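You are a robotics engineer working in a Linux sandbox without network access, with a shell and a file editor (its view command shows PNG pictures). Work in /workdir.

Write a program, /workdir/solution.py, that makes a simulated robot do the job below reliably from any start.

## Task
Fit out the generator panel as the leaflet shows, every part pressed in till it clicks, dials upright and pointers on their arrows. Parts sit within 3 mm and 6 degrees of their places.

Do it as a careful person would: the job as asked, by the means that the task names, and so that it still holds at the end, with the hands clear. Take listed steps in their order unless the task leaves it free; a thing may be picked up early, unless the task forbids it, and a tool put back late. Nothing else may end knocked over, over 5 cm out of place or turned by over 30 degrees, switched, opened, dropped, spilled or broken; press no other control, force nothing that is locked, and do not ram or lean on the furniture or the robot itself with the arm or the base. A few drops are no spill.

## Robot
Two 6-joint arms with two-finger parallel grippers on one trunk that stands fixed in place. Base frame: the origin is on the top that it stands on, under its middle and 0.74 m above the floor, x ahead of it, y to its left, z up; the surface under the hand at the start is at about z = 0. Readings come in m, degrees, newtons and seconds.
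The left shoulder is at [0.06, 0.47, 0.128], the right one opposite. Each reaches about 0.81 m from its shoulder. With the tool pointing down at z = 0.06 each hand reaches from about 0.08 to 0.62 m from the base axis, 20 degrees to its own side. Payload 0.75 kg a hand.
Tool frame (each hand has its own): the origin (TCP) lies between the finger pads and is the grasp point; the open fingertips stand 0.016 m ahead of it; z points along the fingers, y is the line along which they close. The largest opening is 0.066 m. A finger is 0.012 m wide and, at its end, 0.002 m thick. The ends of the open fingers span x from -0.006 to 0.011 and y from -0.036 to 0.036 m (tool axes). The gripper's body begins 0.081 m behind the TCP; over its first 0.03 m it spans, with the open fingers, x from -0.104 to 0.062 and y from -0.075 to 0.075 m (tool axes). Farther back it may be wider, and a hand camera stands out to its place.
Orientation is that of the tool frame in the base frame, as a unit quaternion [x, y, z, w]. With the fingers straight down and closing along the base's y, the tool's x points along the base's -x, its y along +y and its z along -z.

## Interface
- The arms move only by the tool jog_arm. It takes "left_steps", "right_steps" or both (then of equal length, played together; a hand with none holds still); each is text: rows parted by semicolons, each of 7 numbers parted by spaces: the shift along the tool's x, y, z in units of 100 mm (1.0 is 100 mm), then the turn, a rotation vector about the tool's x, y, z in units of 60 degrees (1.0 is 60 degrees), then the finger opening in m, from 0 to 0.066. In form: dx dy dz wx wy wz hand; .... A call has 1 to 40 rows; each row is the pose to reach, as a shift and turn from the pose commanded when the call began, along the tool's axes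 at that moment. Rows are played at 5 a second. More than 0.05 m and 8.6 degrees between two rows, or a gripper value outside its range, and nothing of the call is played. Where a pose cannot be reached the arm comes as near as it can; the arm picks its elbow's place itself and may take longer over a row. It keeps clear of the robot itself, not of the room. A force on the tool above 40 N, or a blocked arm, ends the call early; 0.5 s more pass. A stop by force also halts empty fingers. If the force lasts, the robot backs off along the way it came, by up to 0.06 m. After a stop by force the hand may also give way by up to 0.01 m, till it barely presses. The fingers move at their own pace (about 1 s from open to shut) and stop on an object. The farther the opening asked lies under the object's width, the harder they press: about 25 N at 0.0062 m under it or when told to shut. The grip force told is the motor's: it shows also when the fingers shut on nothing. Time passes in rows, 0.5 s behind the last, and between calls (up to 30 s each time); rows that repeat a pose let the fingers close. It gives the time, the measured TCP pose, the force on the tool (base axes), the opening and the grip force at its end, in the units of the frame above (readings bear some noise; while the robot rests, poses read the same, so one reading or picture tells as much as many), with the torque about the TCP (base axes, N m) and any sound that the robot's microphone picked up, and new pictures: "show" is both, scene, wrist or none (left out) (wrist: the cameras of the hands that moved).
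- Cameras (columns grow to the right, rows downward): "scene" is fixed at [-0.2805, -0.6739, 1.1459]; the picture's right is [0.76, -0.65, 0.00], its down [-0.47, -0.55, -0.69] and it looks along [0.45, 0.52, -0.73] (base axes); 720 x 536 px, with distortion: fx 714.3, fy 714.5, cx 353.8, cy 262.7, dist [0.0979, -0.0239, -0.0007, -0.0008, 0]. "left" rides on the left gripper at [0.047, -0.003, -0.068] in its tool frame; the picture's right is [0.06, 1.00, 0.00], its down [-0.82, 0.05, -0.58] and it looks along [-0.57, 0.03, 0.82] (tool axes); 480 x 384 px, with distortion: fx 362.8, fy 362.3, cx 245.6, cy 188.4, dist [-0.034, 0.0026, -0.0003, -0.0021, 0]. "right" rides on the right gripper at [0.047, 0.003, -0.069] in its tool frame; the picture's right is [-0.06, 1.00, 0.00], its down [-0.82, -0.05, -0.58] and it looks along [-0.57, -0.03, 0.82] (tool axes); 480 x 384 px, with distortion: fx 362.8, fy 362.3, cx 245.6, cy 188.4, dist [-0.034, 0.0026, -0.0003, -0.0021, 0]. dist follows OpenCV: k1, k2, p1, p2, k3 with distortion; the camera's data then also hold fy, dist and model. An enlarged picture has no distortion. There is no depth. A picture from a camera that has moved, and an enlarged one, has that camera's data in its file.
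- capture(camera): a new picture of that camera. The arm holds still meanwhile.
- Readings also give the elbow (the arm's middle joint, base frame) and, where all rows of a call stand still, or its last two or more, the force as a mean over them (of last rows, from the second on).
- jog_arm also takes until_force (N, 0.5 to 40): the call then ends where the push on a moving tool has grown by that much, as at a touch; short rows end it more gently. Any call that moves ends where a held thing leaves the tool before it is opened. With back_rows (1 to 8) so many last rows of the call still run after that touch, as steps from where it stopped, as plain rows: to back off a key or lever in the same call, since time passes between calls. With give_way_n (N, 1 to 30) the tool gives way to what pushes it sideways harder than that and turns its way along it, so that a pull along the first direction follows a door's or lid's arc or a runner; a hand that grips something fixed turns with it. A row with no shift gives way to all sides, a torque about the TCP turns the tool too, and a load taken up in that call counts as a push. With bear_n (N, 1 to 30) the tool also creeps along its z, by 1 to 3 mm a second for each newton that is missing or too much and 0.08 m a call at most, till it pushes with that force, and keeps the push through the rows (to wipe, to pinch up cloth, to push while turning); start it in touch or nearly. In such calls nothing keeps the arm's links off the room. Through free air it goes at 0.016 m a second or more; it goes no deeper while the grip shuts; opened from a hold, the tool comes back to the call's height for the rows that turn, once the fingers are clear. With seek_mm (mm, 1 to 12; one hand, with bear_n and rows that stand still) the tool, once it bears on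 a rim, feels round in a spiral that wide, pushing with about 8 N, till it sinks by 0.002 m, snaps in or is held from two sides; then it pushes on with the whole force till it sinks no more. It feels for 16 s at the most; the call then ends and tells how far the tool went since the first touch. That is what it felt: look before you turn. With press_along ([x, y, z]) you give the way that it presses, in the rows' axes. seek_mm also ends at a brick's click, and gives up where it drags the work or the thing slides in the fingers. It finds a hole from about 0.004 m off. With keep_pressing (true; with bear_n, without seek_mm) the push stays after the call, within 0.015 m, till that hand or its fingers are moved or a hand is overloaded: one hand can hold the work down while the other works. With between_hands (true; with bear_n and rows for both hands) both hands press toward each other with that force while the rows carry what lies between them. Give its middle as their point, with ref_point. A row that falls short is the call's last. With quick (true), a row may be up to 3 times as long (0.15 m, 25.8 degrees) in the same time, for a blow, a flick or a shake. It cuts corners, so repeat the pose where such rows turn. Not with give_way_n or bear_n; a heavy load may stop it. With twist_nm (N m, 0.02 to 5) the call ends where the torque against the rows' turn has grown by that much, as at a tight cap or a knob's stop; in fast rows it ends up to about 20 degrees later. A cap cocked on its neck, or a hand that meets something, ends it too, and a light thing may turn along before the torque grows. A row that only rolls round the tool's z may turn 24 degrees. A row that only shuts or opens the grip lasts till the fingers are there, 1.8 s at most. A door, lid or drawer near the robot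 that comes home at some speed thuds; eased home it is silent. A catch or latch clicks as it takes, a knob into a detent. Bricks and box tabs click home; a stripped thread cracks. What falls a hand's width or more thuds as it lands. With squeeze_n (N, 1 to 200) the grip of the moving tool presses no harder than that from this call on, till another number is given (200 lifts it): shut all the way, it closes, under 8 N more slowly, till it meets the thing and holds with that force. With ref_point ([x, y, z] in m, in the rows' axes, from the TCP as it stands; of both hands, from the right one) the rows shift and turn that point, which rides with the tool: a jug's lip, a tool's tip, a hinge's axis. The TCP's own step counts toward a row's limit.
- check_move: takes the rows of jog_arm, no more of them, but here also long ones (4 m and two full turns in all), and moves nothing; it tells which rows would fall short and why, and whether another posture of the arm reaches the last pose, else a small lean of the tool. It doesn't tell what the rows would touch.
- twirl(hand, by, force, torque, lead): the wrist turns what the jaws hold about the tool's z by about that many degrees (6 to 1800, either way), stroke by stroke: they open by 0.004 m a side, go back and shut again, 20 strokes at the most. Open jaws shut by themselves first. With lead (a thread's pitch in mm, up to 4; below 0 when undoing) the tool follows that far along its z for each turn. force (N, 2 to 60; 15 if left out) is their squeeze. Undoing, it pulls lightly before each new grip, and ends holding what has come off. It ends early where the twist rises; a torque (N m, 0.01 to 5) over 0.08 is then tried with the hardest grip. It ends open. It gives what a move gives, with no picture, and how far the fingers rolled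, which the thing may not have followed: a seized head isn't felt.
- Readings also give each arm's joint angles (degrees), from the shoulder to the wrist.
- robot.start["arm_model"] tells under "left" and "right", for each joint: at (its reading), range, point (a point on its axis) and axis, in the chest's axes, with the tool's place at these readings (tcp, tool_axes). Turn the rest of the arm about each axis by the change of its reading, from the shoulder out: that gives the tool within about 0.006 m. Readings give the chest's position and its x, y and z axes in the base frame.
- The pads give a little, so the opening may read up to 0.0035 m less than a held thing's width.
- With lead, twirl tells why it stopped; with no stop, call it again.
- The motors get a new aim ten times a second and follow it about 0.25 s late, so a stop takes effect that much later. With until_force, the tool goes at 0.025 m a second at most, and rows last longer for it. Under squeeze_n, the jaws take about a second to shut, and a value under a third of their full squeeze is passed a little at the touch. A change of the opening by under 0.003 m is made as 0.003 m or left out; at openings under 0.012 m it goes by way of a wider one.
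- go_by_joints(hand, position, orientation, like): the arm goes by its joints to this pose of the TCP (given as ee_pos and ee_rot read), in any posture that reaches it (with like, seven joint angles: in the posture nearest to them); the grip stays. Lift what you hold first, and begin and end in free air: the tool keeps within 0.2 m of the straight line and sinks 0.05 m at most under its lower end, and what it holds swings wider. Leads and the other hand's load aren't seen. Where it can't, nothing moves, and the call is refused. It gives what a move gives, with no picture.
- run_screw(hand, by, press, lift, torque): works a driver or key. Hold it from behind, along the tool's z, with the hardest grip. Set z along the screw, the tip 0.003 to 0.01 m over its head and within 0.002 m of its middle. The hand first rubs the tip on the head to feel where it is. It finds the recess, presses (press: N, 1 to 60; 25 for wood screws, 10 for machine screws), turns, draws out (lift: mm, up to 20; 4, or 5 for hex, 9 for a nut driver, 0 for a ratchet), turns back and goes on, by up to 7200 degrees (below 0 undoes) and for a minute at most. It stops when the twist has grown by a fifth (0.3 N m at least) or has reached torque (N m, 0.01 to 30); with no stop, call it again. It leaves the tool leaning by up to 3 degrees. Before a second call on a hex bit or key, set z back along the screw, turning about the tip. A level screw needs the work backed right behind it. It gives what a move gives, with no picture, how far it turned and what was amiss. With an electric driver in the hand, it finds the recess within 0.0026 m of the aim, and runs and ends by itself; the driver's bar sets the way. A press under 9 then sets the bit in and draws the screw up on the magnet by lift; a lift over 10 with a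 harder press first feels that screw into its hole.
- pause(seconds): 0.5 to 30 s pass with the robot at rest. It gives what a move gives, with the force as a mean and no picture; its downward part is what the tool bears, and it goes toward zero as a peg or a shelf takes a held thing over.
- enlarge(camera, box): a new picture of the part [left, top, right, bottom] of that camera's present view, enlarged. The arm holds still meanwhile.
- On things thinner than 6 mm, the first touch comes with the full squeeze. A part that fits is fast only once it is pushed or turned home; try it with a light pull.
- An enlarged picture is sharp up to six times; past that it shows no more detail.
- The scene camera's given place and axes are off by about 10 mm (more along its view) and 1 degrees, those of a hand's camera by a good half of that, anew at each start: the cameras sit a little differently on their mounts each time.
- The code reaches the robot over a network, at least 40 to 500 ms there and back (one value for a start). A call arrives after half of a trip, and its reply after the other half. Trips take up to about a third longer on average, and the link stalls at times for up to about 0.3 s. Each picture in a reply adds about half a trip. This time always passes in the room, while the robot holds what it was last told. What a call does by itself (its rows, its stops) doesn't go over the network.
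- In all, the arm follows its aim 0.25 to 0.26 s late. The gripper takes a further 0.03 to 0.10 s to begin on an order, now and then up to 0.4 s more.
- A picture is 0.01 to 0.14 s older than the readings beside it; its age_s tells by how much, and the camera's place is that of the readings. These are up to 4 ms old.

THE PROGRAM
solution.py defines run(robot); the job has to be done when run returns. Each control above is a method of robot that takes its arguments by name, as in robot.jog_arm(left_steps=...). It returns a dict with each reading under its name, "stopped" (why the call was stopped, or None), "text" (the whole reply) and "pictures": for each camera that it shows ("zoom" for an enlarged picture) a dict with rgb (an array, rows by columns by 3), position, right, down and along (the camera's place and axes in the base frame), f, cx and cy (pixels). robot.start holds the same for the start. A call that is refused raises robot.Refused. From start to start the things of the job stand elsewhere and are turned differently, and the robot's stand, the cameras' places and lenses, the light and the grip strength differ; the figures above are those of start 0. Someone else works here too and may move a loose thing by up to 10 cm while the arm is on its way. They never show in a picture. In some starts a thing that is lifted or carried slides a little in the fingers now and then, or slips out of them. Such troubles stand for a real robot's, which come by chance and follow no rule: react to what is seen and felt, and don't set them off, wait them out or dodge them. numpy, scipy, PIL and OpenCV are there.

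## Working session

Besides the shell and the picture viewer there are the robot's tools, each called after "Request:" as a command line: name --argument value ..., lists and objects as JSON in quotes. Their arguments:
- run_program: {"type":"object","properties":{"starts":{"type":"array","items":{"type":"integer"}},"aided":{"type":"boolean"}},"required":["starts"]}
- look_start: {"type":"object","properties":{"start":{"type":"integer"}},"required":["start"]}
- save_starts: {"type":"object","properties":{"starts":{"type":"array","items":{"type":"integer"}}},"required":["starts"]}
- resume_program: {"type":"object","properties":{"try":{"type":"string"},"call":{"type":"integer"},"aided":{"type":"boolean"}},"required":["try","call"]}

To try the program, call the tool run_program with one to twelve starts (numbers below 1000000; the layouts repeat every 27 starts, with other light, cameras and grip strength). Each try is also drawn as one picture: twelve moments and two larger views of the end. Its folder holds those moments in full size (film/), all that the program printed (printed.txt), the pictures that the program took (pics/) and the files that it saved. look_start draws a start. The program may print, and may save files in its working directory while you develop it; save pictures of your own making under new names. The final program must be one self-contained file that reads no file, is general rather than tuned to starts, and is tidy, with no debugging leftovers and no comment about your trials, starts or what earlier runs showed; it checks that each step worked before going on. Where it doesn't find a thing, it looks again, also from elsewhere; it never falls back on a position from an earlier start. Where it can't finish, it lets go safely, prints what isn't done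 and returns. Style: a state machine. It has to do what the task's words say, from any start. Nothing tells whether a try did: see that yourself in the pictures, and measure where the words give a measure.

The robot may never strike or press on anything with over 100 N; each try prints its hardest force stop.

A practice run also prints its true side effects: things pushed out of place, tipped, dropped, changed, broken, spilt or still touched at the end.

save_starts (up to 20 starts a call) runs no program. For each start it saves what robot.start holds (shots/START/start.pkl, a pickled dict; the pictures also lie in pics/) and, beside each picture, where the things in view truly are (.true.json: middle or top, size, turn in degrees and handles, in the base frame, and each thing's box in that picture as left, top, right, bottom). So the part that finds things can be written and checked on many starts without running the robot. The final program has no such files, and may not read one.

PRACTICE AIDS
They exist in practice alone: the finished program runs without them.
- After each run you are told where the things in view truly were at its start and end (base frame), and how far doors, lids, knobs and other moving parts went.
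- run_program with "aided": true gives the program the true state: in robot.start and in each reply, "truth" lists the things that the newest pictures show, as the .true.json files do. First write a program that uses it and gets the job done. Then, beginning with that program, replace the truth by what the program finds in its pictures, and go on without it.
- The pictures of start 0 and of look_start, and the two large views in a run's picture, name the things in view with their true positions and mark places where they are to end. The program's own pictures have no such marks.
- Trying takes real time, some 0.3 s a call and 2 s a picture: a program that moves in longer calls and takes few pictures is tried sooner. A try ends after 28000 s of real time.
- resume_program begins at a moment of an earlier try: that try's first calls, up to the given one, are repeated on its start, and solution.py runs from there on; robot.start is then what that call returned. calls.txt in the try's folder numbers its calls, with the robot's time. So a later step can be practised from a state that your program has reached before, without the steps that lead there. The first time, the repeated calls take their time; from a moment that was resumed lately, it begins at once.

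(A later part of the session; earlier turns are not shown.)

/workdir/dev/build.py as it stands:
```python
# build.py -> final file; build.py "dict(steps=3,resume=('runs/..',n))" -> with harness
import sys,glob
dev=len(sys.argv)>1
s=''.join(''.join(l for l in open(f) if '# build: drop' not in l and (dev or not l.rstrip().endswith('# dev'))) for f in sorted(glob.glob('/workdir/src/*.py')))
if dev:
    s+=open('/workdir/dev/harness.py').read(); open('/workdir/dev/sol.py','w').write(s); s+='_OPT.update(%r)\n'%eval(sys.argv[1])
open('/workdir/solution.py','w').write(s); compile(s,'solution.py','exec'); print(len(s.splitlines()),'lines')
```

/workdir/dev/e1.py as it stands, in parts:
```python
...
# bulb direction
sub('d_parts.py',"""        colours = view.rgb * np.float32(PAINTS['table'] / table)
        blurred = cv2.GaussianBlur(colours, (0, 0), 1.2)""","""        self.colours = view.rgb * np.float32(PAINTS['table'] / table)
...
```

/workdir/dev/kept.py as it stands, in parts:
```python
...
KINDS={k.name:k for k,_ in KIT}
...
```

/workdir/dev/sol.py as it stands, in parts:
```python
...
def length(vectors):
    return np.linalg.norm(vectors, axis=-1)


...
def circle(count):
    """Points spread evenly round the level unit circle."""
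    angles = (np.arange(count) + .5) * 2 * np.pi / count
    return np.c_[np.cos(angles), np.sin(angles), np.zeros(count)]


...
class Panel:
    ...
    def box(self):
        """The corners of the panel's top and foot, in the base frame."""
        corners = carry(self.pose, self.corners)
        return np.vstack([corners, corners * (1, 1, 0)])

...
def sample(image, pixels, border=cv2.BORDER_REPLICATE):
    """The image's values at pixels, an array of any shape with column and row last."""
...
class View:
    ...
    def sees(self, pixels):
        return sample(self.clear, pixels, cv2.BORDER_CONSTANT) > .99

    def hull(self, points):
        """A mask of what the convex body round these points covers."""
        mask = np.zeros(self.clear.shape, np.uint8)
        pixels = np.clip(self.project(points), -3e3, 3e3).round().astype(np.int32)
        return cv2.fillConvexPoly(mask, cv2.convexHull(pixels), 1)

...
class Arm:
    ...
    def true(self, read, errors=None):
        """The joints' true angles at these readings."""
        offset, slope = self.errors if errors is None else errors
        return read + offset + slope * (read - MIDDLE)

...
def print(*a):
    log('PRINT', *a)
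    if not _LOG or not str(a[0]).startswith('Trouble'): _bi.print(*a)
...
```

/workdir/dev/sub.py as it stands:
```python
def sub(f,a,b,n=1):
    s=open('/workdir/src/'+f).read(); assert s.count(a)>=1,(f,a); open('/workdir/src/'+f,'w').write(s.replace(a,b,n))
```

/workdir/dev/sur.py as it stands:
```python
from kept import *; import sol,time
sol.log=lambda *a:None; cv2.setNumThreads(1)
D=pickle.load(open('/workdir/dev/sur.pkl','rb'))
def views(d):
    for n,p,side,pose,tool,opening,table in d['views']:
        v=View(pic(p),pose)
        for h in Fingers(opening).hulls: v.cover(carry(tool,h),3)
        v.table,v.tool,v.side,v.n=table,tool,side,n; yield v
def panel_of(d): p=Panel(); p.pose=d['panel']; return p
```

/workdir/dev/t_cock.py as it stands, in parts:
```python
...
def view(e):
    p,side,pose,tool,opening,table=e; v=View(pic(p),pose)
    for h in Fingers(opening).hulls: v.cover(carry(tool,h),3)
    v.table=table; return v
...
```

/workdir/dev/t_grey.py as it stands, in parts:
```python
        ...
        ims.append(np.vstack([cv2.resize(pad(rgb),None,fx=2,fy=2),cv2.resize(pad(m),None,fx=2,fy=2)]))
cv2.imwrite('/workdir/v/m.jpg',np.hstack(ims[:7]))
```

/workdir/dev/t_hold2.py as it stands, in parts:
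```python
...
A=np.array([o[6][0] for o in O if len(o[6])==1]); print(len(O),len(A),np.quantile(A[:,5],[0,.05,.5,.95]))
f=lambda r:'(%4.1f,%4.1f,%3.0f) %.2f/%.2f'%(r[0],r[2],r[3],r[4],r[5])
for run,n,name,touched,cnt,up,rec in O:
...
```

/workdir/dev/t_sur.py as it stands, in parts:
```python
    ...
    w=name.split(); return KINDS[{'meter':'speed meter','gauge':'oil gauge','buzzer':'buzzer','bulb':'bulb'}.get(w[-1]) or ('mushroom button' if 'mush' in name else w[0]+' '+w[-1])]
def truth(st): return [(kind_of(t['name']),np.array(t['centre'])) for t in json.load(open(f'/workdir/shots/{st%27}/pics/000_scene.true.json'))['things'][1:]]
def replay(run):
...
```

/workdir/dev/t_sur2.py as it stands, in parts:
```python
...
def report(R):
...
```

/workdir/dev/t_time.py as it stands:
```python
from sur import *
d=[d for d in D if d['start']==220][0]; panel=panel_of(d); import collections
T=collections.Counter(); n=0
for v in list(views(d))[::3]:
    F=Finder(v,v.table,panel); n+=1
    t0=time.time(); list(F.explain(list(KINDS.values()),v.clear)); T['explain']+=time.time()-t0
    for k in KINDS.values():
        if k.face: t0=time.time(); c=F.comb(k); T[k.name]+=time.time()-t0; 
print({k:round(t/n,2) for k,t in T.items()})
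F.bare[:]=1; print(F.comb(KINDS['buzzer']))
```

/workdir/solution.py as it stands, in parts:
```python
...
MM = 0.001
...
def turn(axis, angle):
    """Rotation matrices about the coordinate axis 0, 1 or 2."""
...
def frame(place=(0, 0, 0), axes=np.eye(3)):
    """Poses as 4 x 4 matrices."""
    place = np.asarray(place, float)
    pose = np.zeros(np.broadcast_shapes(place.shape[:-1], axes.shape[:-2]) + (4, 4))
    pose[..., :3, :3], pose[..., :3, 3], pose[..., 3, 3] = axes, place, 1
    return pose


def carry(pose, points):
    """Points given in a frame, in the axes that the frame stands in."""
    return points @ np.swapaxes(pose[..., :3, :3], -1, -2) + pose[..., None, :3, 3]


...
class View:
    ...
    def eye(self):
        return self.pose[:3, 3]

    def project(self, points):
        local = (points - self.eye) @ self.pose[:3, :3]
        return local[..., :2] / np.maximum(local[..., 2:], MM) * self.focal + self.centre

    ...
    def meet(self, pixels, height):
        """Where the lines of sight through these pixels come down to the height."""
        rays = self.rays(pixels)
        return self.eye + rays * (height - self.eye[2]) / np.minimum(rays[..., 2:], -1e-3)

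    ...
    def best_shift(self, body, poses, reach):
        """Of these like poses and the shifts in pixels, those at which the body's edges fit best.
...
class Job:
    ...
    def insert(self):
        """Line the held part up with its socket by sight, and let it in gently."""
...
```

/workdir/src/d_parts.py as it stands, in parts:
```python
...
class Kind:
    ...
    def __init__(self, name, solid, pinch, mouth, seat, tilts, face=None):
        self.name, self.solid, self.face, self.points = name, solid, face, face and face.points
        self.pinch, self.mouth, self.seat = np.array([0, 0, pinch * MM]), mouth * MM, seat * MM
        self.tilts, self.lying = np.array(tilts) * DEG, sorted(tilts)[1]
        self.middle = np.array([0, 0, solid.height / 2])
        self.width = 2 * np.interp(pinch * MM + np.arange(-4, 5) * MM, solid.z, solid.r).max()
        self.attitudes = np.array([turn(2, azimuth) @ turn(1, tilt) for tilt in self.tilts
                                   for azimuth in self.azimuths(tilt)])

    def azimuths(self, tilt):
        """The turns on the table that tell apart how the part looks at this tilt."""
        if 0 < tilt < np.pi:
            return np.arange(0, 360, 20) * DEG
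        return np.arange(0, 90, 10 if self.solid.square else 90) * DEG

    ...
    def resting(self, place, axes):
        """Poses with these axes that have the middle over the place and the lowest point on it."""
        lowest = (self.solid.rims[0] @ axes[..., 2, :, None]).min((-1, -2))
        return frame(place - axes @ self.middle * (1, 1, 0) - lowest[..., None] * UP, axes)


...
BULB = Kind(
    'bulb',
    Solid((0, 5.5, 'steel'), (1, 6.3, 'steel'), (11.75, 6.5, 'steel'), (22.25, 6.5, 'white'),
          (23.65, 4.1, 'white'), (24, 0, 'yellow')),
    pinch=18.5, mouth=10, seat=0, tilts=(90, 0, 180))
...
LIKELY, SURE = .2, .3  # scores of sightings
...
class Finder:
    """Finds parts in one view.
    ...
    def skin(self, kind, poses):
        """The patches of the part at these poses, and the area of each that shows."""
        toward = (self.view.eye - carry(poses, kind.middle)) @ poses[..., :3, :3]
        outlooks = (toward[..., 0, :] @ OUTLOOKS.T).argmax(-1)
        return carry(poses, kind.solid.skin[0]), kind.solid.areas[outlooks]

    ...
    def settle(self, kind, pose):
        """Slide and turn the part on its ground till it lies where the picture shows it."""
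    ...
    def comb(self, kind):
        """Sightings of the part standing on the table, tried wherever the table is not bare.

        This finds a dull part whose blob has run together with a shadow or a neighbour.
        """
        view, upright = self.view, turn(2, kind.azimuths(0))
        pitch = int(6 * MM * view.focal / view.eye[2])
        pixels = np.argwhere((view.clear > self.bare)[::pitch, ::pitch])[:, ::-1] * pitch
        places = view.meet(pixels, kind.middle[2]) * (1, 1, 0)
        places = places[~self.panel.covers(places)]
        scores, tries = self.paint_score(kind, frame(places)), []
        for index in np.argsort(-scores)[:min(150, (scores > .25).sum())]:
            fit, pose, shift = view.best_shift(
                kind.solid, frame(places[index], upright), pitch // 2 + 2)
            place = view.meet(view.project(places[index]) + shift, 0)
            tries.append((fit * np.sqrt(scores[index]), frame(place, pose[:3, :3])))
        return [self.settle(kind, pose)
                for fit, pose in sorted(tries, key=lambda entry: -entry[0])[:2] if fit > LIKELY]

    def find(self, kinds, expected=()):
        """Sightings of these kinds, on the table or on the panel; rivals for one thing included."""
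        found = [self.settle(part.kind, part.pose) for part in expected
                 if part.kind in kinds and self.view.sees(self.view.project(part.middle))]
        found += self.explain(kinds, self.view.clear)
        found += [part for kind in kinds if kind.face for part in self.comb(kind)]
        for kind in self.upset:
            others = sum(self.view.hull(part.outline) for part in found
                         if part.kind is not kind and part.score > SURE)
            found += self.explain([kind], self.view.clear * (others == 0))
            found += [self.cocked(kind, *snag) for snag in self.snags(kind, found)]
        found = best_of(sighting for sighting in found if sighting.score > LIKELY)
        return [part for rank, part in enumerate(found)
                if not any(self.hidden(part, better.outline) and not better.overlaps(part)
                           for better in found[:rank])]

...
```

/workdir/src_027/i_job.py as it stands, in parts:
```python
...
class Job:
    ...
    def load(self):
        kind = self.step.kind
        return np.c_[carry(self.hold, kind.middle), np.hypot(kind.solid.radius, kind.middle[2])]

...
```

```bash
cd /workdir && python3 - <<'E'
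import sys; sys.path.insert(0,'/workdir/dev')
from sub import sub
sub('d_parts.py','''        view, upright = self.view, turn(2, kind.azimuths(0))
        pitch = int(6 * MM * view.focal / view.eye[2])
''','''        view, pitch = self.view, int(6 * MM * self.view.focal / self.view.eye[2])
''')
sub('d_parts.py','''            fit, pose, shift = view.best_shift(
                kind.solid, frame(places[index], upright), pitch // 2 + 2)
            place = view.meet(view.project(places[index]) + shift, 0)
            tries.append((fit * np.sqrt(scores[index]), frame(place, pose[:3, :3])))
        return [self.settle(kind, pose)
                for fit, pose in sorted(tries, key=lambda entry: -entry[0])[:2] if fit > LIKELY]
''','''            fit, _, shift = view.best_shift(kind.solid, frame(places[[index]]), pitch // 2 + 2)
            place = view.meet(view.project(places[index]) + shift, 0)
            tries.append((fit * np.sqrt(scores[index]), place))
        return [self.settle(kind, frame(place))
                for fit, place in sorted(tries, key=lambda entry: -entry[0])[:2] if fit > LIKELY]
''')
sub('d_parts.py','if kind.face for part in self.comb(kind)]','if kind.is_dull for part in self.comb(kind)]')
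sub('d_parts.py','''        self.middle = np.array([0, 0, solid.height / 2])
''','''        self.middle = np.array([0, 0, solid.height / 2])
        self.is_dull = set(solid.paints) <= {'black', 'grey', 'steel'}
''')
sub('d_parts.py','carry(poses, kind.middle)) @ poses','carry(poses, kind.middle[None])) @ poses')
E
grep -n "carry([a-z_]*s, *[a-z_.]*\(middle\|pinch\|PINCH\))" src/*.py; python3 dev/build.py "dict()" && cp dev/final_044.py solution.py && cd dev && sed -i 's/if k.face:/if k.is_dull:/' t_time.py && python3 t_time.py && python3 -c "
from sur import *
print([k.name for k in KINDS.values() if k.is_dull])"
```

```text
2560 lines
{'explain': 1.52, 'buzzer': 0.44, 'black knob': 0.31, 'grey knob': 0.33}
[]
['buzzer', 'black knob', 'grey knob']
```

```bash
cd /workdir/dev && time python3 t_sur2.py comb
```

```text
Still running in the background as job /tmp/bash_jobs.1000/1460d8e506ea (pid 14234).
```

```bash
cd /workdir && sed -n 200,518p src/i_job.py
```

```text
        grasp = pose @ inverse(part.pose) @ leg.grasp
        arm.home_in(grasp, back, (24, 13, 5, 0))
        bench.upset[kind] = LOW_ODDS + MORE_ODDS
        miss = arm.make_up(grasp, 1.3 * MM)
        log('at grasp', change_to(grasp, arm.tool) / doubt(1, 1))  # dev
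        if miss @ back < -5.5 * MM:
            raise Trouble(f'the fingers did not get round the {kind.name}')
        arm.set_grip(leg.width - 8 * MM)
        if not -5 * MM < arm.opening - leg.width < 5 * MM:
            raise Trouble(f'the fingers shut to {arm.opening / MM:.0f} mm on the {kind.name}')
        bench.forget(part)
        self.held = Held(arm, kind, pose)
        if self.is_in_socket(part) and leg.landing.spot is None:
            self.align(afresh=True)
            return self.press
        arm.lift(HOVER + 10 * MM)
        self.held.follow(arm.look())
        return self.insert if leg.landing.spot is None else self.set_down

    def set_down(self):
        """Put the held part on the table, to be taken again in a better way."""
        bench, arm, held = self.bench, self.arm, self.held
        room = bench.room()
        self.hover(room, self.landing_pose(room))
        held.follow(arm.look())
        arm.home_in(self.landing_pose(room), UP, (20, 12))
        known = held.follow(arm.look())
        goal = self.landing_pose(room)
        for gap in (5, -1):
            arm.glide(raised(goal, gap * MM), correction=.8)
        log('at landing', change_to(goal, arm.tool) / doubt(1, 1), 'tilt %.1f' % (np.arccos(held.pose[2, 2]) / DEG))  # dev
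        settles = held.pose[:3, 2] @ self.leg.landing.axis > np.cos(6 * DEG)
        axes = aligned(held.pose[:3, :3], 2, self.leg.landing.axis)
        place = carry(held.pose, held.kind.middle)[0] * (1, 1, 0)
        self.part = Sighting(held.kind, held.kind.resting(place, axes), SURE + .1)
        bench.sightings.append(self.part)
        self.step.last_place = self.part.middle
        self.let_go(FINGER_ROOM)
        return self.pick if known and settles and not self.step.troubles else self.examine

    def insert(self):
        """Line the held part up with its socket by sight, and let it in gently."""
        bench, arm, step, kind = self.bench, self.arm, self.step, self.step.kind
        for looked_round in (False, True):
            room, self.seen = bench.room(), bench.panel.pose
            self.hover(room, self.socket_pose(kind.mouth))
            if self.align(afresh=True) or looked_round:
                break
            bench.relocate_panel()
        step.pushes = 0
        for *offset, radius in ENTRIES:
            arm.home_in(self.socket_pose(kind.mouth), UP, (20, 14))
            self.align()
            joints, margin = arm.solve(raised(self.socket_pose(kind.seat), 6 * MM))
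            if margin < 0 or room.clearance(arm.side, joints, arm.opening) < -2 * MM:
                raise Trouble(f'the {kind.name} sits too far askew in the fingers')
            if self.enter(frame((*offset, 0)), radius):
                return self.press
            arm.lift(14 * MM)
        raise Trouble(f'the {kind.name} did not enter its socket')

    def press(self):
        """Lower the part in its socket and press it home.

        A round dial or knob would roll between the fingers, so it is only turned the right way.
        """
        arm, held, kind = self.arm, self.held, self.step.kind
        rolls = kind.points and not kind.solid.square
        askew = bearing(held.pose[:3, 0] @ self.seen[:3, :3]) if rolls else 0
        log('askew %.1f' % (askew / DEG))  # dev
        goal = held.pose @ frame(axes=turn(2, -askew)) @ inverse(held.hold)
        rest = self.foot()[2] - kind.seat
        if not self.has_clicked():
            arm.glide(goal)
            arm.glide(raised(goal, -rest), SLOW / 2)
            log('lowered %.1f' % ((self.foot()[2] - kind.seat) / MM))  # dev
        if not self.has_clicked() and self.foot()[2] > kind.seat + 6.5 * MM:
            raise Trouble(f'the {kind.name} sticks on its way into the socket')
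        if not self.has_clicked() and not rolls:
            arm.press(PRESS_FORCES)
        log('pressed', self.has_clicked(), 'short %.1f' % ((self.foot()[2] - kind.seat) / MM))  # dev
        self.step.last_place = self.socket_middle()
        self.let_go(TIGHT_ROOM + MM)
        return self.verify

    def verify(self):
        """See how the part stands in its socket, and go on only when it has clicked in."""
        bench, step, kind = self.bench, self.step, self.step.kind
        view = self.arm.look()
        pose, paint, share = self.measure_seat(view)
        offset = change_to(inverse(self.seen) @ pose, step.seat)
        log('verify', self.has_clicked(), 'paint %.2f share %.2f' % (paint, share), offset / doubt(1, 1))  # dev
        bench.forget(Sighting(kind, pose, 0))
        there = paint > .11
        straight = there and share > STRAIGHT
        worn_out = step.pushes == MOST_PUSHES
        if self.has_clicked() or straight and worn_out:
            if not self.has_clicked():
                print(f'No click was heard, but under the hardest push {step} looks home.')
            bench.panel.add(kind.solid, step.seat)
            bench.loose.remove(kind)
            self.next_step()
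            return self.choose
        if straight and kind.points and abs(offset[5]) > min(2.5 + .5 * step.turns, 5) * DEG:
            self.part, step.turns = Sighting(kind, pose, SURE), step.turns + 1
            return self.pick
        toppled = not straight and any(
            part.kind is kind and part.score > SURE and part.is_on_panel
            for part in bench.study(view)[0])
        if there and not toppled and not worn_out:
            return self.push
        raise Trouble(f'the {kind.name} is not home in its socket')

    def push(self):
        """Press the part home with the shut fingers."""
        bench, arm, step = self.bench, self.arm, self.step
        room, top = bench.room(), carry(self.seen @ step.seat, 2 * step.kind.middle)[0]
        headings = bearing(-arm.tool[:3, 0]) + HEADINGS[:, None]
        axes = tool_axes(headings, np.arange(-30, 31, 5) * DEG).reshape(-1, 3, 3)
        tools = frame(top - axes @ (PINCH + TIP * UP), axes)
        costs = (awkwardness(room, arm, raised(tools, 8 * MM), 0) + 30 * (1 + axes[:, 2, 2])
                 + arm.effort(arm.solve(tools)[0]))
        goal = tools[costs.argmin()]
        self.hover(room, goal)
        arm.set_grip(0)
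        arm.home_in(goal, UP, (20, 12, 6, 2, -1))
        if arm.tool[2, 3] > goal[2, 3] + 10 * MM:
            raise Trouble(f'the {step.kind.name} stands on the rim of its socket')
        arm.press(PRESS_FORCES + 4 * step.pushes, 1.5 * MM * step.pushes)
        step.pushes += 1
        log('pushed', self.has_clicked(), change_to(goal, arm.tool) / doubt(1, 1))  # dev
        arm.lift(HOVER)
        arm.set_grip(min(step.kind.width + FINGER_ROOM, WIDE_OPEN))
        return self.verify

    def recover(self):
        """Get the hand empty and clear, so that the step can begin again."""
        bench, arm, step = self.bench, self.arm, self.step
        if not self.prepared:
            return self.prepare
        if self.held and self.has_clicked():
            self.let_go(TIGHT_ROOM + MM)
            return self.verify
        if self.held and self.held.is_gripped():
            arm.lift(24 * MM)
            landing = self.planner(bench.room()).refuge(arm.side, arm.tool, self.held.hold)
            self.leg = self.leg._replace(landing=landing)
            return self.set_down
        dropped, self.held, arm.load = self.held, None, NO_LOAD
        arm.set_grip(max(arm.grip, arm.opening + 6 * MM))
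        if dropped:
            step.last_place, step.search = arm.tool[:3, 3] * (1, 1, 0), None
            arm.grip = min(step.kind.width + FINGER_ROOM, WIDE_OPEN)
        arm.lift(np.clip(.13 - arm.tool[2, 3], 0, HOVER))
        near = dropped and length((step.last_place - self.socket_middle())[:2]) < 25 * MM
        return self.verify if near and self.measure_seat(arm.look())[2] > STRAIGHT else self.choose

    def give_up(self):
        """Leave this step, and any that would cover it, undone."""
        failed = self.next_step()
        covering = [step for step in self.steps
                    if length(step.seat[:2, 3] - failed.seat[:2, 3]) < MM]
        self.undone += [failed] + covering
        self.steps = [step for step in self.steps if step not in covering]
        if self.held:
            outline = carry(self.held.pose, failed.kind.solid.rims[0])
            drop = min(self.bench.room().gap(outline).min(), outline[:, 2].min())
            self.arm.glide(raised(self.arm.tool, -drop))
            self.let_go(TIGHT_ROOM)
        return self.choose if self.prepared else None

    def finish(self):
        """Take the hand clear of the panel."""
        self.arm.grip = WIDE_OPEN
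        self.bench.park(self.bench.room())
        if not self.undone:
            print('All parts are in.')

    # Helpers

    def has_clicked(self):
        return self.bench.clicks > self.clicks

    def next_step(self):
        self.clicks, self.bench.upset = self.bench.clicks, {}
        return self.steps.pop(0)

    def socket_middle(self):
        """Where the middle of the part in work is when it is home."""
        return carry(self.bench.panel.pose @ self.step.seat, self.step.kind.middle)[0]

    def is_in_socket(self, part):
        off = part.middle - self.socket_middle()
        return length(off[:2]) < 3 * MM and off[2] < 6 * MM and rest_of(part.pose) == UPRIGHT

    def foot(self):
        """Where the held part's foot is, in the panel's frame."""
        return (inverse(self.seen) @ self.held.pose)[:3, 3]

    def candidate(self, near):
        """The most likely part of the kind in work; of several good ones, the nearest."""
        parts = [part for part in self.bench.parts() if part.kind is self.step.kind]
        return max(parts, default=None, key=lambda part: part.score + (
            0 if near is None else np.exp(-length((part.middle - near)[:2]) / .06)))

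    def planner(self, room):
        """A planner whose choices vary the more, the more has gone wrong in this step."""
        bench, step = self.bench, self.step
        return Planner(bench.arms, room, step.kind, bench.panel, bench.panel.pose @ step.seat,
                       bench.free_spots(room, step.kind),
                       lambda count: bench.dice.random(count) * (.1 + step.troubles))

    def hover(self, room, tool, ways=HOVER_SHARES * UP, whole=None):
        """Go to the first free pose of those that lie these ways from the given one."""
        arm = self.arm
        joints, margins = arm.solve(frame(HOVER * np.array(ways)) @ tool)
        gaps = room.clearance(arm.side, joints, arm.grip, arm.load)
        self.bench.go(whole or room, joints[np.argmax(np.minimum(gaps, 3 * MM) + (margins > 0))])

    def let_go(self, spare):
        self.arm.set_grip(self.leg.width + spare)
        self.held, self.arm.load = None, NO_LOAD
        self.arm.lift(HOVER + 10 * MM)

    def confirm(self, view, part, camera_is_low):
        """The part's pose as seen from just over it."""
        kind, pivot = part.kind, carry(part.pose, part.kind.pinch)[0]
        turns = kind.solid.square or rest_of(part.pose) == LYING
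        angles = np.arange(-9, 10, 3) * DEG if turns else [0]
        _, pose, shift = view.best_shift(kind.solid, swung(part.pose, pivot, turn(2, angles)), 11)
        pose, _, share = view.fit(kind.solid, view.shifted(pose, pivot, shift),
                                  doubt((2, 2, .6), (.1, .1, 4 if turns else .1)), (4, 3, 2, 2),
                                  prior=part.pose)
        finder = Finder(view, self.arm.table, self.bench.panel)
        paint = finder.paint_score(kind, pose)
        log('confirm', 'share %.2f paint %.2f' % (share, paint), change_to(pose, part.pose) / doubt(1, 1))  # dev
        keep('confirm', view, kind, pose)  # dev
        if share < .4 or paint < (.08 if camera_is_low else .18):
            raise Trouble(f'the {kind.name} does not show where it was')
        if finder.is_reversed(kind, pose):
            raise Trouble(f'the {kind.name} lies the other way round')
        return pose

    def landing_pose(self, room):
        """The tool's pose that rests the held part on its spot, as squarely as room allows."""
        arm, landing, hold = self.arm, self.leg.landing, self.held.hold
        askew = swing(landing.axes @ hold[:3, 2], landing.axis)
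        for share in (1, .8, .6, .3, 0):
            axes = Rotation.from_rotvec(share * askew).as_matrix() @ landing.axes
            tool = frame(landing.spot - axes @ PINCH, axes)
            tips = carry(tool, FINGER_BALLS[:5, :3])[:, 2].min() - 2 * MM
            lowest = carry(tool @ hold, self.held.kind.solid.rims[0])[:, 2].min()
            tool = raised(tool, -min(lowest, tips))
            joints, margin = arm.solve(tool)
            if margin > 0 and room.clearance(arm.side, joints, self.leg.width + FINGER_ROOM) > 0:
                break
        return tool

    def socket_pose(self, height):
        """The tool's pose that has the held part's foot so high over its place on the panel."""
        hold = self.held.hold
        axes = aligned(self.seen[:3, :3].T @ self.leg.landing.axes @ hold[:3, :3], 2, UP)
        place = np.r_[self.step.seat[:2, 3], height]
        axes = np.eye(3) if self.step.kind.points else axes
        return self.seen @ frame(place, axes) @ inverse(hold)

    def align(self, afresh=False, strict=True):
        """Measure the held part and the panel in one picture. Tells whether the panel showed."""
        view, held, kind = self.arm.look(), self.held, self.step.kind
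        known = held.follow(view) and (not kind.points or held.read_face(view))
        if strict and not known:
            raise Trouble(f'the {kind.name} does not show as it should in the fingers')
        view.cover(carry(held.pose, kind.solid.rims[0]), 3)
        leeway = (doubt(2, .5), WIDE_SEARCH) if afresh else (doubt(.7, .2), WIDE_SEARCH[2:])
        pose, _, share = view.fit(self.bench.panel, self.seen, *leeway)
        log('panel', 'share %.2f' % share, change_to(pose, self.seen) / doubt(1, 1))  # dev
        keep('panel', view, self.bench.panel, pose)  # dev
        if share > .5:
            self.seen = pose
        return share > .5

    def enter(self, offset, radius):
        """Lower the part into its socket, stirring if it sticks. Tells whether it went in."""
        arm, kind = self.arm, self.step.kind
        mouth = offset @ self.socket_pose(kind.mouth)
        for gap in (8, 4.5, 2):
            arm.glide(raised(mouth, gap * MM), correction=.8)
        miss = arm.make_up(raised(mouth, 2 * MM), 3 * MM)
        log('at mouth', miss / MM)  # dev
        if length(miss[:2]) > 3 * MM or miss[2] < -4.5 * MM:
            return False
        arm.glide(raised(mouth, -DIP), SLOW / 3, correction=.5)
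        log('dipped %.1f' % ((kind.mouth - self.foot()[2]) / MM), change_to(raised(mouth, -DIP), arm.tool) / doubt(1, 1))  # dev
        if self.foot()[2] > kind.mouth - DIP + 2 * MM:
            arm.stir(raised(mouth, -DIP), radius)
            log('sought %.1f' % ((kind.mouth - self.foot()[2]) / MM))  # dev
        self.align(strict=False)
        off, upright = self.foot() - self.step.seat[:3, 3], self.held.pose[:3, 2] @ self.seen[:3, 2]
        log('entered %.1f' % ((kind.mouth - self.foot()[2]) / MM), off / MM, 'tilt %.1f' % (np.arccos(upright) / DEG))  # dev
        return self.has_clicked() or (self.foot()[2] < kind.mouth - .6 * DIP
                                      and length(off[:2]) < 3 * MM and upright > np.cos(5 * DEG))

    def measure_seat(self, view):
        """The pose of the part in its socket, and how well its paints and its edges show there."""
        panel, step, kind = self.bench.panel, self.step, self.step.kind
        finder, clear = Finder(view, self.arm.table, panel), view.clear.copy()
        view.cover(carry(panel.pose @ step.seat, kind.solid.rims[0]), 8)
        pose, _, share = view.fit(panel, panel.pose, doubt(2, .5), WIDE_SEARCH)
        self.seen, view.clear = pose if share > .5 else panel.pose, clear
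        pose, _, share = view.fit(kind.solid, self.seen @ step.seat, doubt((1, 1, 1.5), 1))
        if kind.points:
            pose = kind.oriented(view, pose, ((180, 6), (4, .5)))[0]
        keep('seat', view, kind, pose)  # dev
        return pose, finder.paint_score(kind, pose), share


def run(robot):
    job = Job(robot)
    job.run(job.prepare)
```

```bash
cat /tmp/bash_jobs.1000/1460d8e506ea/stdout /tmp/bash_jobs.1000/1460d8e506ea/stderr | cut -c1-1800; ls /tmp/sur_*.pkl
```

```text
missed {'bulb': 26}
true {'oil gauge': (177, 0.5), 'orange lens': (173, 0.42), 'blue button': (174, 0.34), 'bulb': (719, 0.31), 'mushroom button': (146, 0.62), 'white lens': (175, 0.65), 'red button': (162, 0.34), 'buzzer': (176, 0.48), 'black knob': (235, 0.56), 'red lens': (195, 0.48), 'yellow button': (191, 0.33), 'speed meter': (210, 0.39), 'green lens': (183, 0.5), 'green button': (189, 0.36), 'grey knob': (188, 0.4)}
rivals>.27 [(91, 0.45, ('green button', 'green lens')), (72, 0.51, ('red button', 'red lens')), (41, 0.36, ('buzzer', 'black knob')), (22, 0.35, ('black knob', 'buzzer')), (13, 0.44, ('white lens', 'buzzer')), (12, 0.3, ('speed meter', 'oil gauge')), (3, 0.34, ('red lens', 'red button')), (3, 0.31, ('green lens', 'green button')), (1, 0.36, ('white lens', 'oil gauge')), (1, 0.28, ('bulb', 'white lens')), (1, 0.27, ('red lens', 'mushroom button'))]
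strays {'orange lens': (16, 0.22), 'bulb': (149, 0.25), 'white lens': (22, 0.4), 'red lens': (18, 0.22), 'buzzer': (5, 0.22), 'grey knob': (2, 0.21), 'mushroom button': (5, 0.22), 'red button': (10, 0.34), 'green button': (7, 0.25), 'green lens': (6, 0.22), 'speed meter': (5, 0.21), 'black knob': (11, 0.26), 'oil gauge': (2, 0.21), 'yellow button': (1, 0.23), 'blue button': (1, 0.24)}

real	26m16.161s
user	51m9.859s
sys	0m6.710s
/tmp/sur_base.pkl
/tmp/sur_comb.pkl
/tmp/sur_new.pkl
```

```bash
cd /workdir/dev && cat > t_bulb.py <<'E'
from sur import *
import json
R=pickle.load(open('/tmp/sur_comb.pkl','rb')); O={r[0]:r for r in pickle.load(open('/tmp/sur_new.pkl','rb'))}
ims=[]
for (st,P,per),d in zip(R,D):
    panel=panel_of(d); T=json.load(open(f'/workdir/shots/{st%27}/pics/000_scene.true.json'))['things']
    for n,c in d['truth']:
        hit=lambda P:any(n==k and length((m-c)[:2])<.016 for k,m,*_ in P)
        if not hit(P):
            row=[]; best=None
            for v in views(d):
                px=v.project(c)
                if v.sees(px):
                    F=Finder(v,v.table,panel); hid=sample(v.hull(panel.box()),px)>0
                    S=[F.settle(BULB,BULB.resting(c*(1,1,0),a)) for a in BULB.attitudes[:18:2]]
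                    s=max(s.score for s in S); f=max([p[3] for p in per if p[0]==v.n and p[1]==n and length((p[2]-c)[:2])<.016],default=0)
                    row.append('hid' if hid else '%.2f/%.2f'%(s,f))
                    if not hid and (best is None or s>best[0]):
                        x,y=px.astype(int); best=s,cv2.copyMakeBorder(np.clip(F.colours*1.3,0,255).astype('u1')[...,::-1],50,50,50,50,cv2.BORDER_CONSTANT)[y:y+100,x:x+100]
            print(st,'L%d'%(st%27),c[:2],'old found' if st in O and hit(O[st][1]) else '',row)
            if best: im=cv2.resize(best[1],None,fx=2,fy=2); cv2.putText(im,str(st),(3,15),0,.6,(0,255,255),2); ims.append(im)
while len(ims)%7: ims.append(ims[0]*0)
cv2.imwrite('/workdir/v/m.jpg',np.vstack([np.hstack(ims[i:i+7]) for i in range(0,len(ims),7)]))
E
time python3 t_bulb.py
```

```text
0 L0 [0.18 0.3 ]  ['0.30/0.30', '0.25/0.24']
2 L2 [0.24 0.39]  ['0.34/0.34', '0.30/0.31', '0.36/0.36', '0.33/0.33', '0.33/0.33', '0.25/0.25']
5 L5 [ 0.26 -0.13]  ['0.31/0.30', '0.29/0.27', '0.24/0.25', '0.25/0.25']
6 L6 [0.47 0.04] old found ['0.13/0.36', '0.11/0.30', '0.16/0.00', '0.11/0.29']
7 L7 [0.15 0.15]  ['0.25/0.00', '0.28/0.29']
8 L8 [0.46 0.13]  ['0.14/0.00', '0.22/0.00', '0.19/0.29', '0.28/0.29', '0.20/0.00']
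9 L9 [0.26 0.44]  ['0.32/0.32', '0.24/0.25']
11 L11 [0.52 0.42]  ['0.28/0.28', '0.30/0.30', '0.29/0.29', '0.11/0.00', '0.29/0.29', '0.25/0.24']
12 L12 [0.47 0.12]  ['0.20/0.00', '0.31/0.31', '0.26/0.26', '0.35/0.35', '0.27/0.28', '0.20/0.00']
12 L12 [0.55 0.44]  ['0.40/0.36', '0.31/0.31', '0.31/0.31', '0.32/0.33', '0.25/0.25', '0.02/0.00']
13 L13 [ 0.61 -0.12]  ['0.03/0.00', '0.03/0.00', '0.01/0.00', '0.02/0.00']
16 L16 [ 0.21 -0.1 ]  ['0.32/0.32', '0.25/0.25']
21 L21 [0.16 0.05] old found ['0.29/0.25', '0.28/0.28', '0.31/0.31', '0.25/0.27']
23 L23 [0.47 0.14] old found ['0.25/0.25', '0.13/0.20', '0.05/0.25', '0.23/0.25', '0.17/0.30', '0.24/0.25', 'hid']
27 L0 [ 0.31 -0.06]  ['0.25/0.26', '0.27/0.30', '0.26/0.26', '0.31/0.31']
28 L1 [0.32 0.32]  ['0.28/0.28', '0.23/0.23', '0.14/0.00', '0.16/0.00']
29 L2 [ 0.16 -0.1 ]  ['0.29/0.29', '0.21/0.22', '0.23/0.23', '0.22/0.22']
30 L3 [0.2  0.35]  ['0.25/0.25', '0.39/0.40', '0.34/0.34', '0.28/0.28', '0.21/0.21']
34 L7 [ 0.42 -0.13]  ['0.31/0.31', '0.32/0.34', '0.26/0.26', '0.22/0.24', '0.18/0.20', '0.30/0.30', '0.23/0.23']
35 L8 [0.46 0.13] old found ['0.20/0.23', '0.05/0.00', '0.17/0.00', '0.21/0.21', '0.19/0.20']
126 L18 [0.47 0.11]  ['0.30/0.30', '0.30/0.31', '0.24/0.24', '0.32/0.32', '0.29/0.28']
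127 L19 [ 0.36 -0.21]  ['0.33/0.33', '0.32/0.33', '0.30/0.31', '0.35/0.35', '0.28/0.28']
128 L20 [0.48 0.38]  ['0.36/0.36', '0.36/0.35', '0.35/0.35', '0.33/0.33', '0.28/0.28']
132 L24 [ 0.47 -0.2 ]  ['0.32/0.31', '0.24/0.23', '0.33/0.34', '0.24/0.25', '0.26/0.27']
133 L25 [0.27 0.45]  ['0.31/0.31', '0.22/0.22', '0.27/0.26']
220 L4 [0.31 0.32]  ['0.24/0.24', '0.17/0.00', '0.22/0.22', '0.17/0.22', '0.22/0.00', '0.25/0.25']
real	0m29.362s
user	0m29.132s
sys	0m0.287s
```

View /workdir/v/m.jpg

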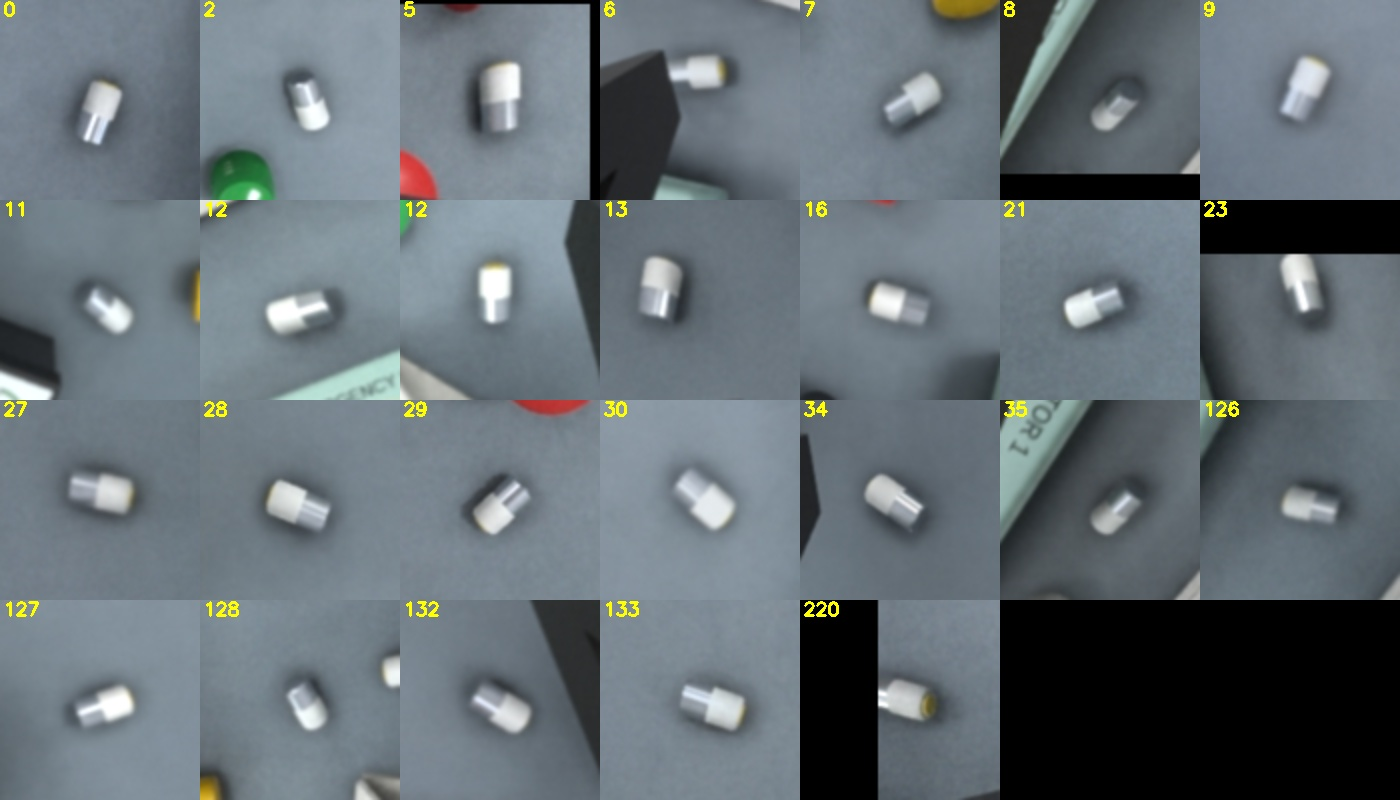

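```bash
cd /workdir/dev && ls -l /tmp/sur_*.pkl && python3 - <<'E'
from t_sur2 import *
import t_sur2
N={r[0]:r for r in pickle.load(open('/tmp/sur_comb.pkl','rb'))}; O={r[0]:r for r in pickle.load(open('/tmp/sur_new.pkl','rb'))}
old={d['start']:d['run'] for d in pickle.load(open('sur_37.pkl','rb'))}
same=[d for d in D if old.get(d['start'])==d['run']]; print(len(same),[d['start'] for d in D if d['start'] in old and old[d['start']]!=d['run']])
t_sur2.D=same
for X in (O,N): report([X[d['start']] for d in same])
for d in D:
    at=lambda m:min([(length((m-c)[:2]),n) for n,c in d['truth']])
    s=[(k,(m/MM).round().astype(int).tolist(),round(float(sc),2)) for k,m,sc,_ in N[d['start']][1] if at(m)[0]>.016]
    if s: print(d['start'],s)
E
```

```text
-rw-r--r-- 1 agent agent 396713 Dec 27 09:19 /tmp/sur_base.pkl
-rw-r--r-- 1 agent agent 496315 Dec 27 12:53 /tmp/sur_comb.pkl
-rw-r--r-- 1 agent agent 374203 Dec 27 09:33 /tmp/sur_new.pkl
37 []
missed {'bulb': 17, 'buzzer': 3}
true {'oil gauge': (137, 0.5), 'orange lens': (133, 0.42), 'blue button': (136, 0.34), 'bulb': (550, 0.31), 'mushroom button': (109, 0.62), 'white lens': (130, 0.65), 'red button': (113, 0.35), 'buzzer': (113, 0.47), 'black knob': (178, 0.56), 'red lens': (148, 0.48), 'yellow button': (142, 0.34), 'speed meter': (153, 0.38), 'green lens': (143, 0.5), 'green button': (140, 0.36), 'grey knob': (132, 0.4)}
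rivals>.27 [(75, 0.45, ('green button', 'green lens')), (56, 0.51, ('red button', 'red lens')), (30, 0.36, ('buzzer', 'black knob')), (16, 0.35, ('black knob', 'buzzer')), (9, 0.42, ('white lens', 'buzzer')), (8, 0.29, ('speed meter', 'oil gauge')), (2, 0.34, ('red lens', 'red button')), (2, 0.31, ('green lens', 'green button')), (1, 0.36, ('white lens', 'oil gauge')), (1, 0.31, ('grey knob', 'buzzer')), (1, 0.28, ('bulb', 'white lens')), (1, 0.27, ('red lens', 'mushroom button'))]
strays {'orange lens': (12, 0.23), 'bulb': (110, 0.25), 'white lens': (21, 0.47), 'red lens': (14, 0.22), 'buzzer': (8, 0.23), 'grey knob': (2, 0.21), 'mushroom button': (4, 0.23), 'red button': (11, 0.33), 'green button': (7, 0.24), 'green lens': (6, 0.25), 'speed meter': (1, 0.23), 'black knob': (4, 0.26), 'oil gauge': (1, 0.2)}
missed {'bulb': 20}
true {'oil gauge': (137, 0.5), 'orange lens': (133, 0.42), 'blue button': (136, 0.34), 'bulb': (548, 0.3), 'mushroom button': (109, 0.62), 'white lens': (130, 0.65), 'red button': (113, 0.35), 'buzzer': (127, 0.47), 'black knob': (183, 0.56), 'red lens': (148, 0.48), 'yellow button': (139, 0.34), 'speed meter': (153, 0.38), 'green lens': (143, 0.5), 'green button': (140, 0.36), 'grey knob': (151, 0.4)}
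rivals>.27 [(76, 0.45, ('green button', 'green lens')), (53, 0.51, ('red button', 'red lens')), (31, 0.36, ('buzzer', 'black knob')), (13, 0.35, ('black knob', 'buzzer')), (9, 0.42, ('white lens', 'buzzer')), (8, 0.29, ('speed meter', 'oil gauge')), (3, 0.34, ('red lens', 'red button')), (2, 0.31, ('green lens', 'green button')), (1, 0.36, ('white lens', 'oil gauge')), (1, 0.28, ('bulb', 'white lens')), (1, 0.27, ('red lens', 'mushroom button'))]
strays {'orange lens': (13, 0.22), 'bulb': (114, 0.25), 'white lens': (21, 0.47), 'red lens': (14, 0.22), 'buzzer': (4, 0.23), 'grey knob': (2, 0.21), 'mushroom button': (4, 0.23), 'red button': (10, 0.34), 'green button': (7, 0.25), 'green lens': (5, 0.22), 'speed meter': (2, 0.22), 'black knob': (7, 0.26), 'oil gauge': (2, 0.21), 'yellow button': (1, 0.23)}
0 [('bulb', [503, -262, 6], 0.27)]
1 [('white lens', [419, -194, 15], 0.61)]
2 [('bulb', [517, -162, 6], 0.26)]
5 [('bulb', [411, -478, 6], 0.29)]
6 [('bulb', [515, -202, 6], 0.31)]
7 [('bulb', [508, -313, 6], 0.35)]
8 [('bulb', [408, -192, 6], 0.36)]
9 [('bulb', [506, -311, 6], 0.38)]
10 [('red button', [505, -268, 14], 0.39)]
11 [('bulb', [509, -303, 6], 0.29)]
12 [('bulb', [413, -412, 6], 0.3), ('bulb', [507, -159, 6], 0.28)]
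13 [('bulb', [624, -100, 6], 0.31)]
16 [('bulb', [517, -260, 6], 0.3)]
17 [('bulb', [279, -229, 6], 0.3)]
21 [('bulb', [514, -262, 6], 0.3)]
23 [('bulb', [516, -262, 6], 0.25)]
27 [('bulb', [505, -192, 6], 0.34)]
28 [('bulb', [503, -316, 6], 0.27), ('white lens', [419, -194, 15], 0.66)]
29 [('bulb', [510, -161, 6], 0.26)]
30 [('bulb', [417, -414, 6], 0.29)]
34 [('bulb', [505, -315, 6], 0.31)]
35 [('bulb', [517, -206, 6], 0.23)]
118 [('red button', [503, -268, 14], 0.35)]
126 [('bulb', [509, -312, 6], 0.3)]
127 [('bulb', [507, -305, 6], 0.29)]
128 [('bulb', [502, -319, 6], 0.28)]
132 [('bulb', [411, -427, 6], 0.29)]
133 [('bulb', [416, -507, 6], 0.29)]
220 [('bulb', [413, -314, 6], 0.33)]
```

```bash
cd /workdir/dev && python3 - <<'E'
from sur import *
N={r[0]:r for r in pickle.load(open('/tmp/sur_comb.pkl','rb'))}; ims=[]
for d in D:
    at=lambda m:min([(length((m-c)[:2]),n) for n,c in d['truth']])
    for k,m,sc,_ in N[d['start']][1]:
        if at(m)[0]>.016 and k=='bulb':
            n=max([p for p in N[d['start']][2] if p[1]==k and length(p[2]-m)<.005],key=lambda p:p[3])[0]
            v=[v for v in views(d) if v.n==n][0]; x,y=v.project(m).astype(int)
            im=cv2.copyMakeBorder(np.clip(v.rgb*1.2,0,255).astype('u1')[...,::-1],100,100,100,100,cv2.BORDER_CONSTANT)[y:y+200,x:x+200].copy()
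            cv2.circle(im,(100,100),22,(0,0,255)); cv2.putText(im,str(d['start'])+v.side[0],(3,15),0,.6,(0,255,255),2); ims.append(im)
ims=ims[:21]
while len(ims)%7: ims.append(ims[0]*0)
cv2.imwrite('/workdir/v/m.jpg',np.vstack([np.hstack(ims[i:i+7]) for i in range(0,len(ims),7)]))
E
```

```text
(no output)
```

View /workdir/v/m.jpg

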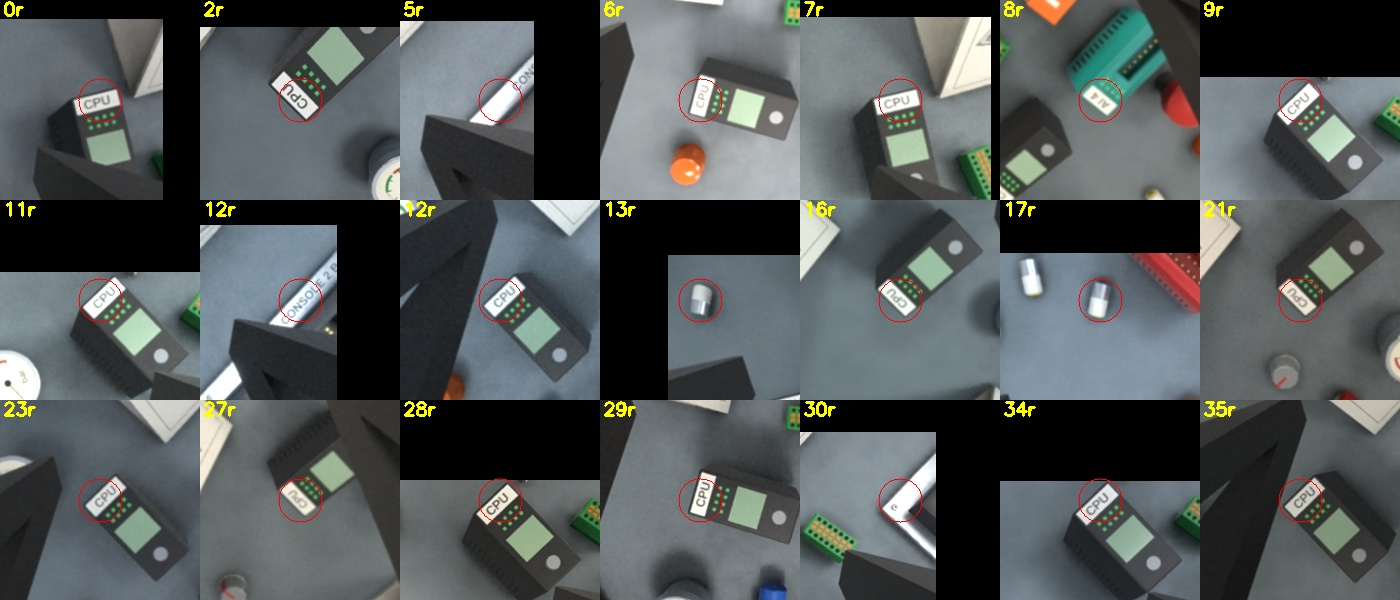

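```bash
cd /workdir && python3 dev/build.py && python3 dev/lint.py && cp -r src src_046 && cp solution.py dev/final_046.py && md5sum solution.py && diff dev/final_044.py solution.py
```

```text
2412 lines
5c749ea3636e066b4f8442aad8a28797  solution.py
656a657
>         self.is_dull = set(solid.paints) <= {'black', 'grey', 'steel'}
816c817
<         toward = (self.view.eye - carry(poses, kind.middle)) @ poses[..., :3, :3]
---
>         toward = (self.view.eye - carry(poses, kind.middle[None])) @ poses[..., :3, :3]
992a994,1010
>     def comb(self, kind):
>         """Sightings of the part standing on the table, tried wherever the table is not bare.
> 
>         This finds a dull part whose blob has run together with a shadow or a neighbour.
>         """
>         view, pitch = self.view, int(6 * MM * self.view.focal / self.view.eye[2])
>         pixels = np.argwhere((view.clear > self.bare)[::pitch, ::pitch])[:, ::-1] * pitch
>         places = view.meet(pixels, kind.middle[2]) * (1, 1, 0)
>         places = places[~self.panel.covers(places)]
>         scores, tries = self.paint_score(kind, frame(places)), []
>         for index in np.argsort(-scores)[:min(150, (scores > .25).sum())]:
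>             fit, _, shift = view.best_shift(kind.solid, frame(places[[index]]), pitch // 2 + 2)
>             place = view.meet(view.project(places[index]) + shift, 0)
>             tries.append((fit * np.sqrt(scores[index]), place))
>         return [self.settle(kind, frame(place))
>                 for fit, place in sorted(tries, key=lambda entry: -entry[0])[:2] if fit > LIKELY]
> 
997a1016
>         found += [part for kind in kinds if kind.is_dull for part in self.comb(kind)]
```

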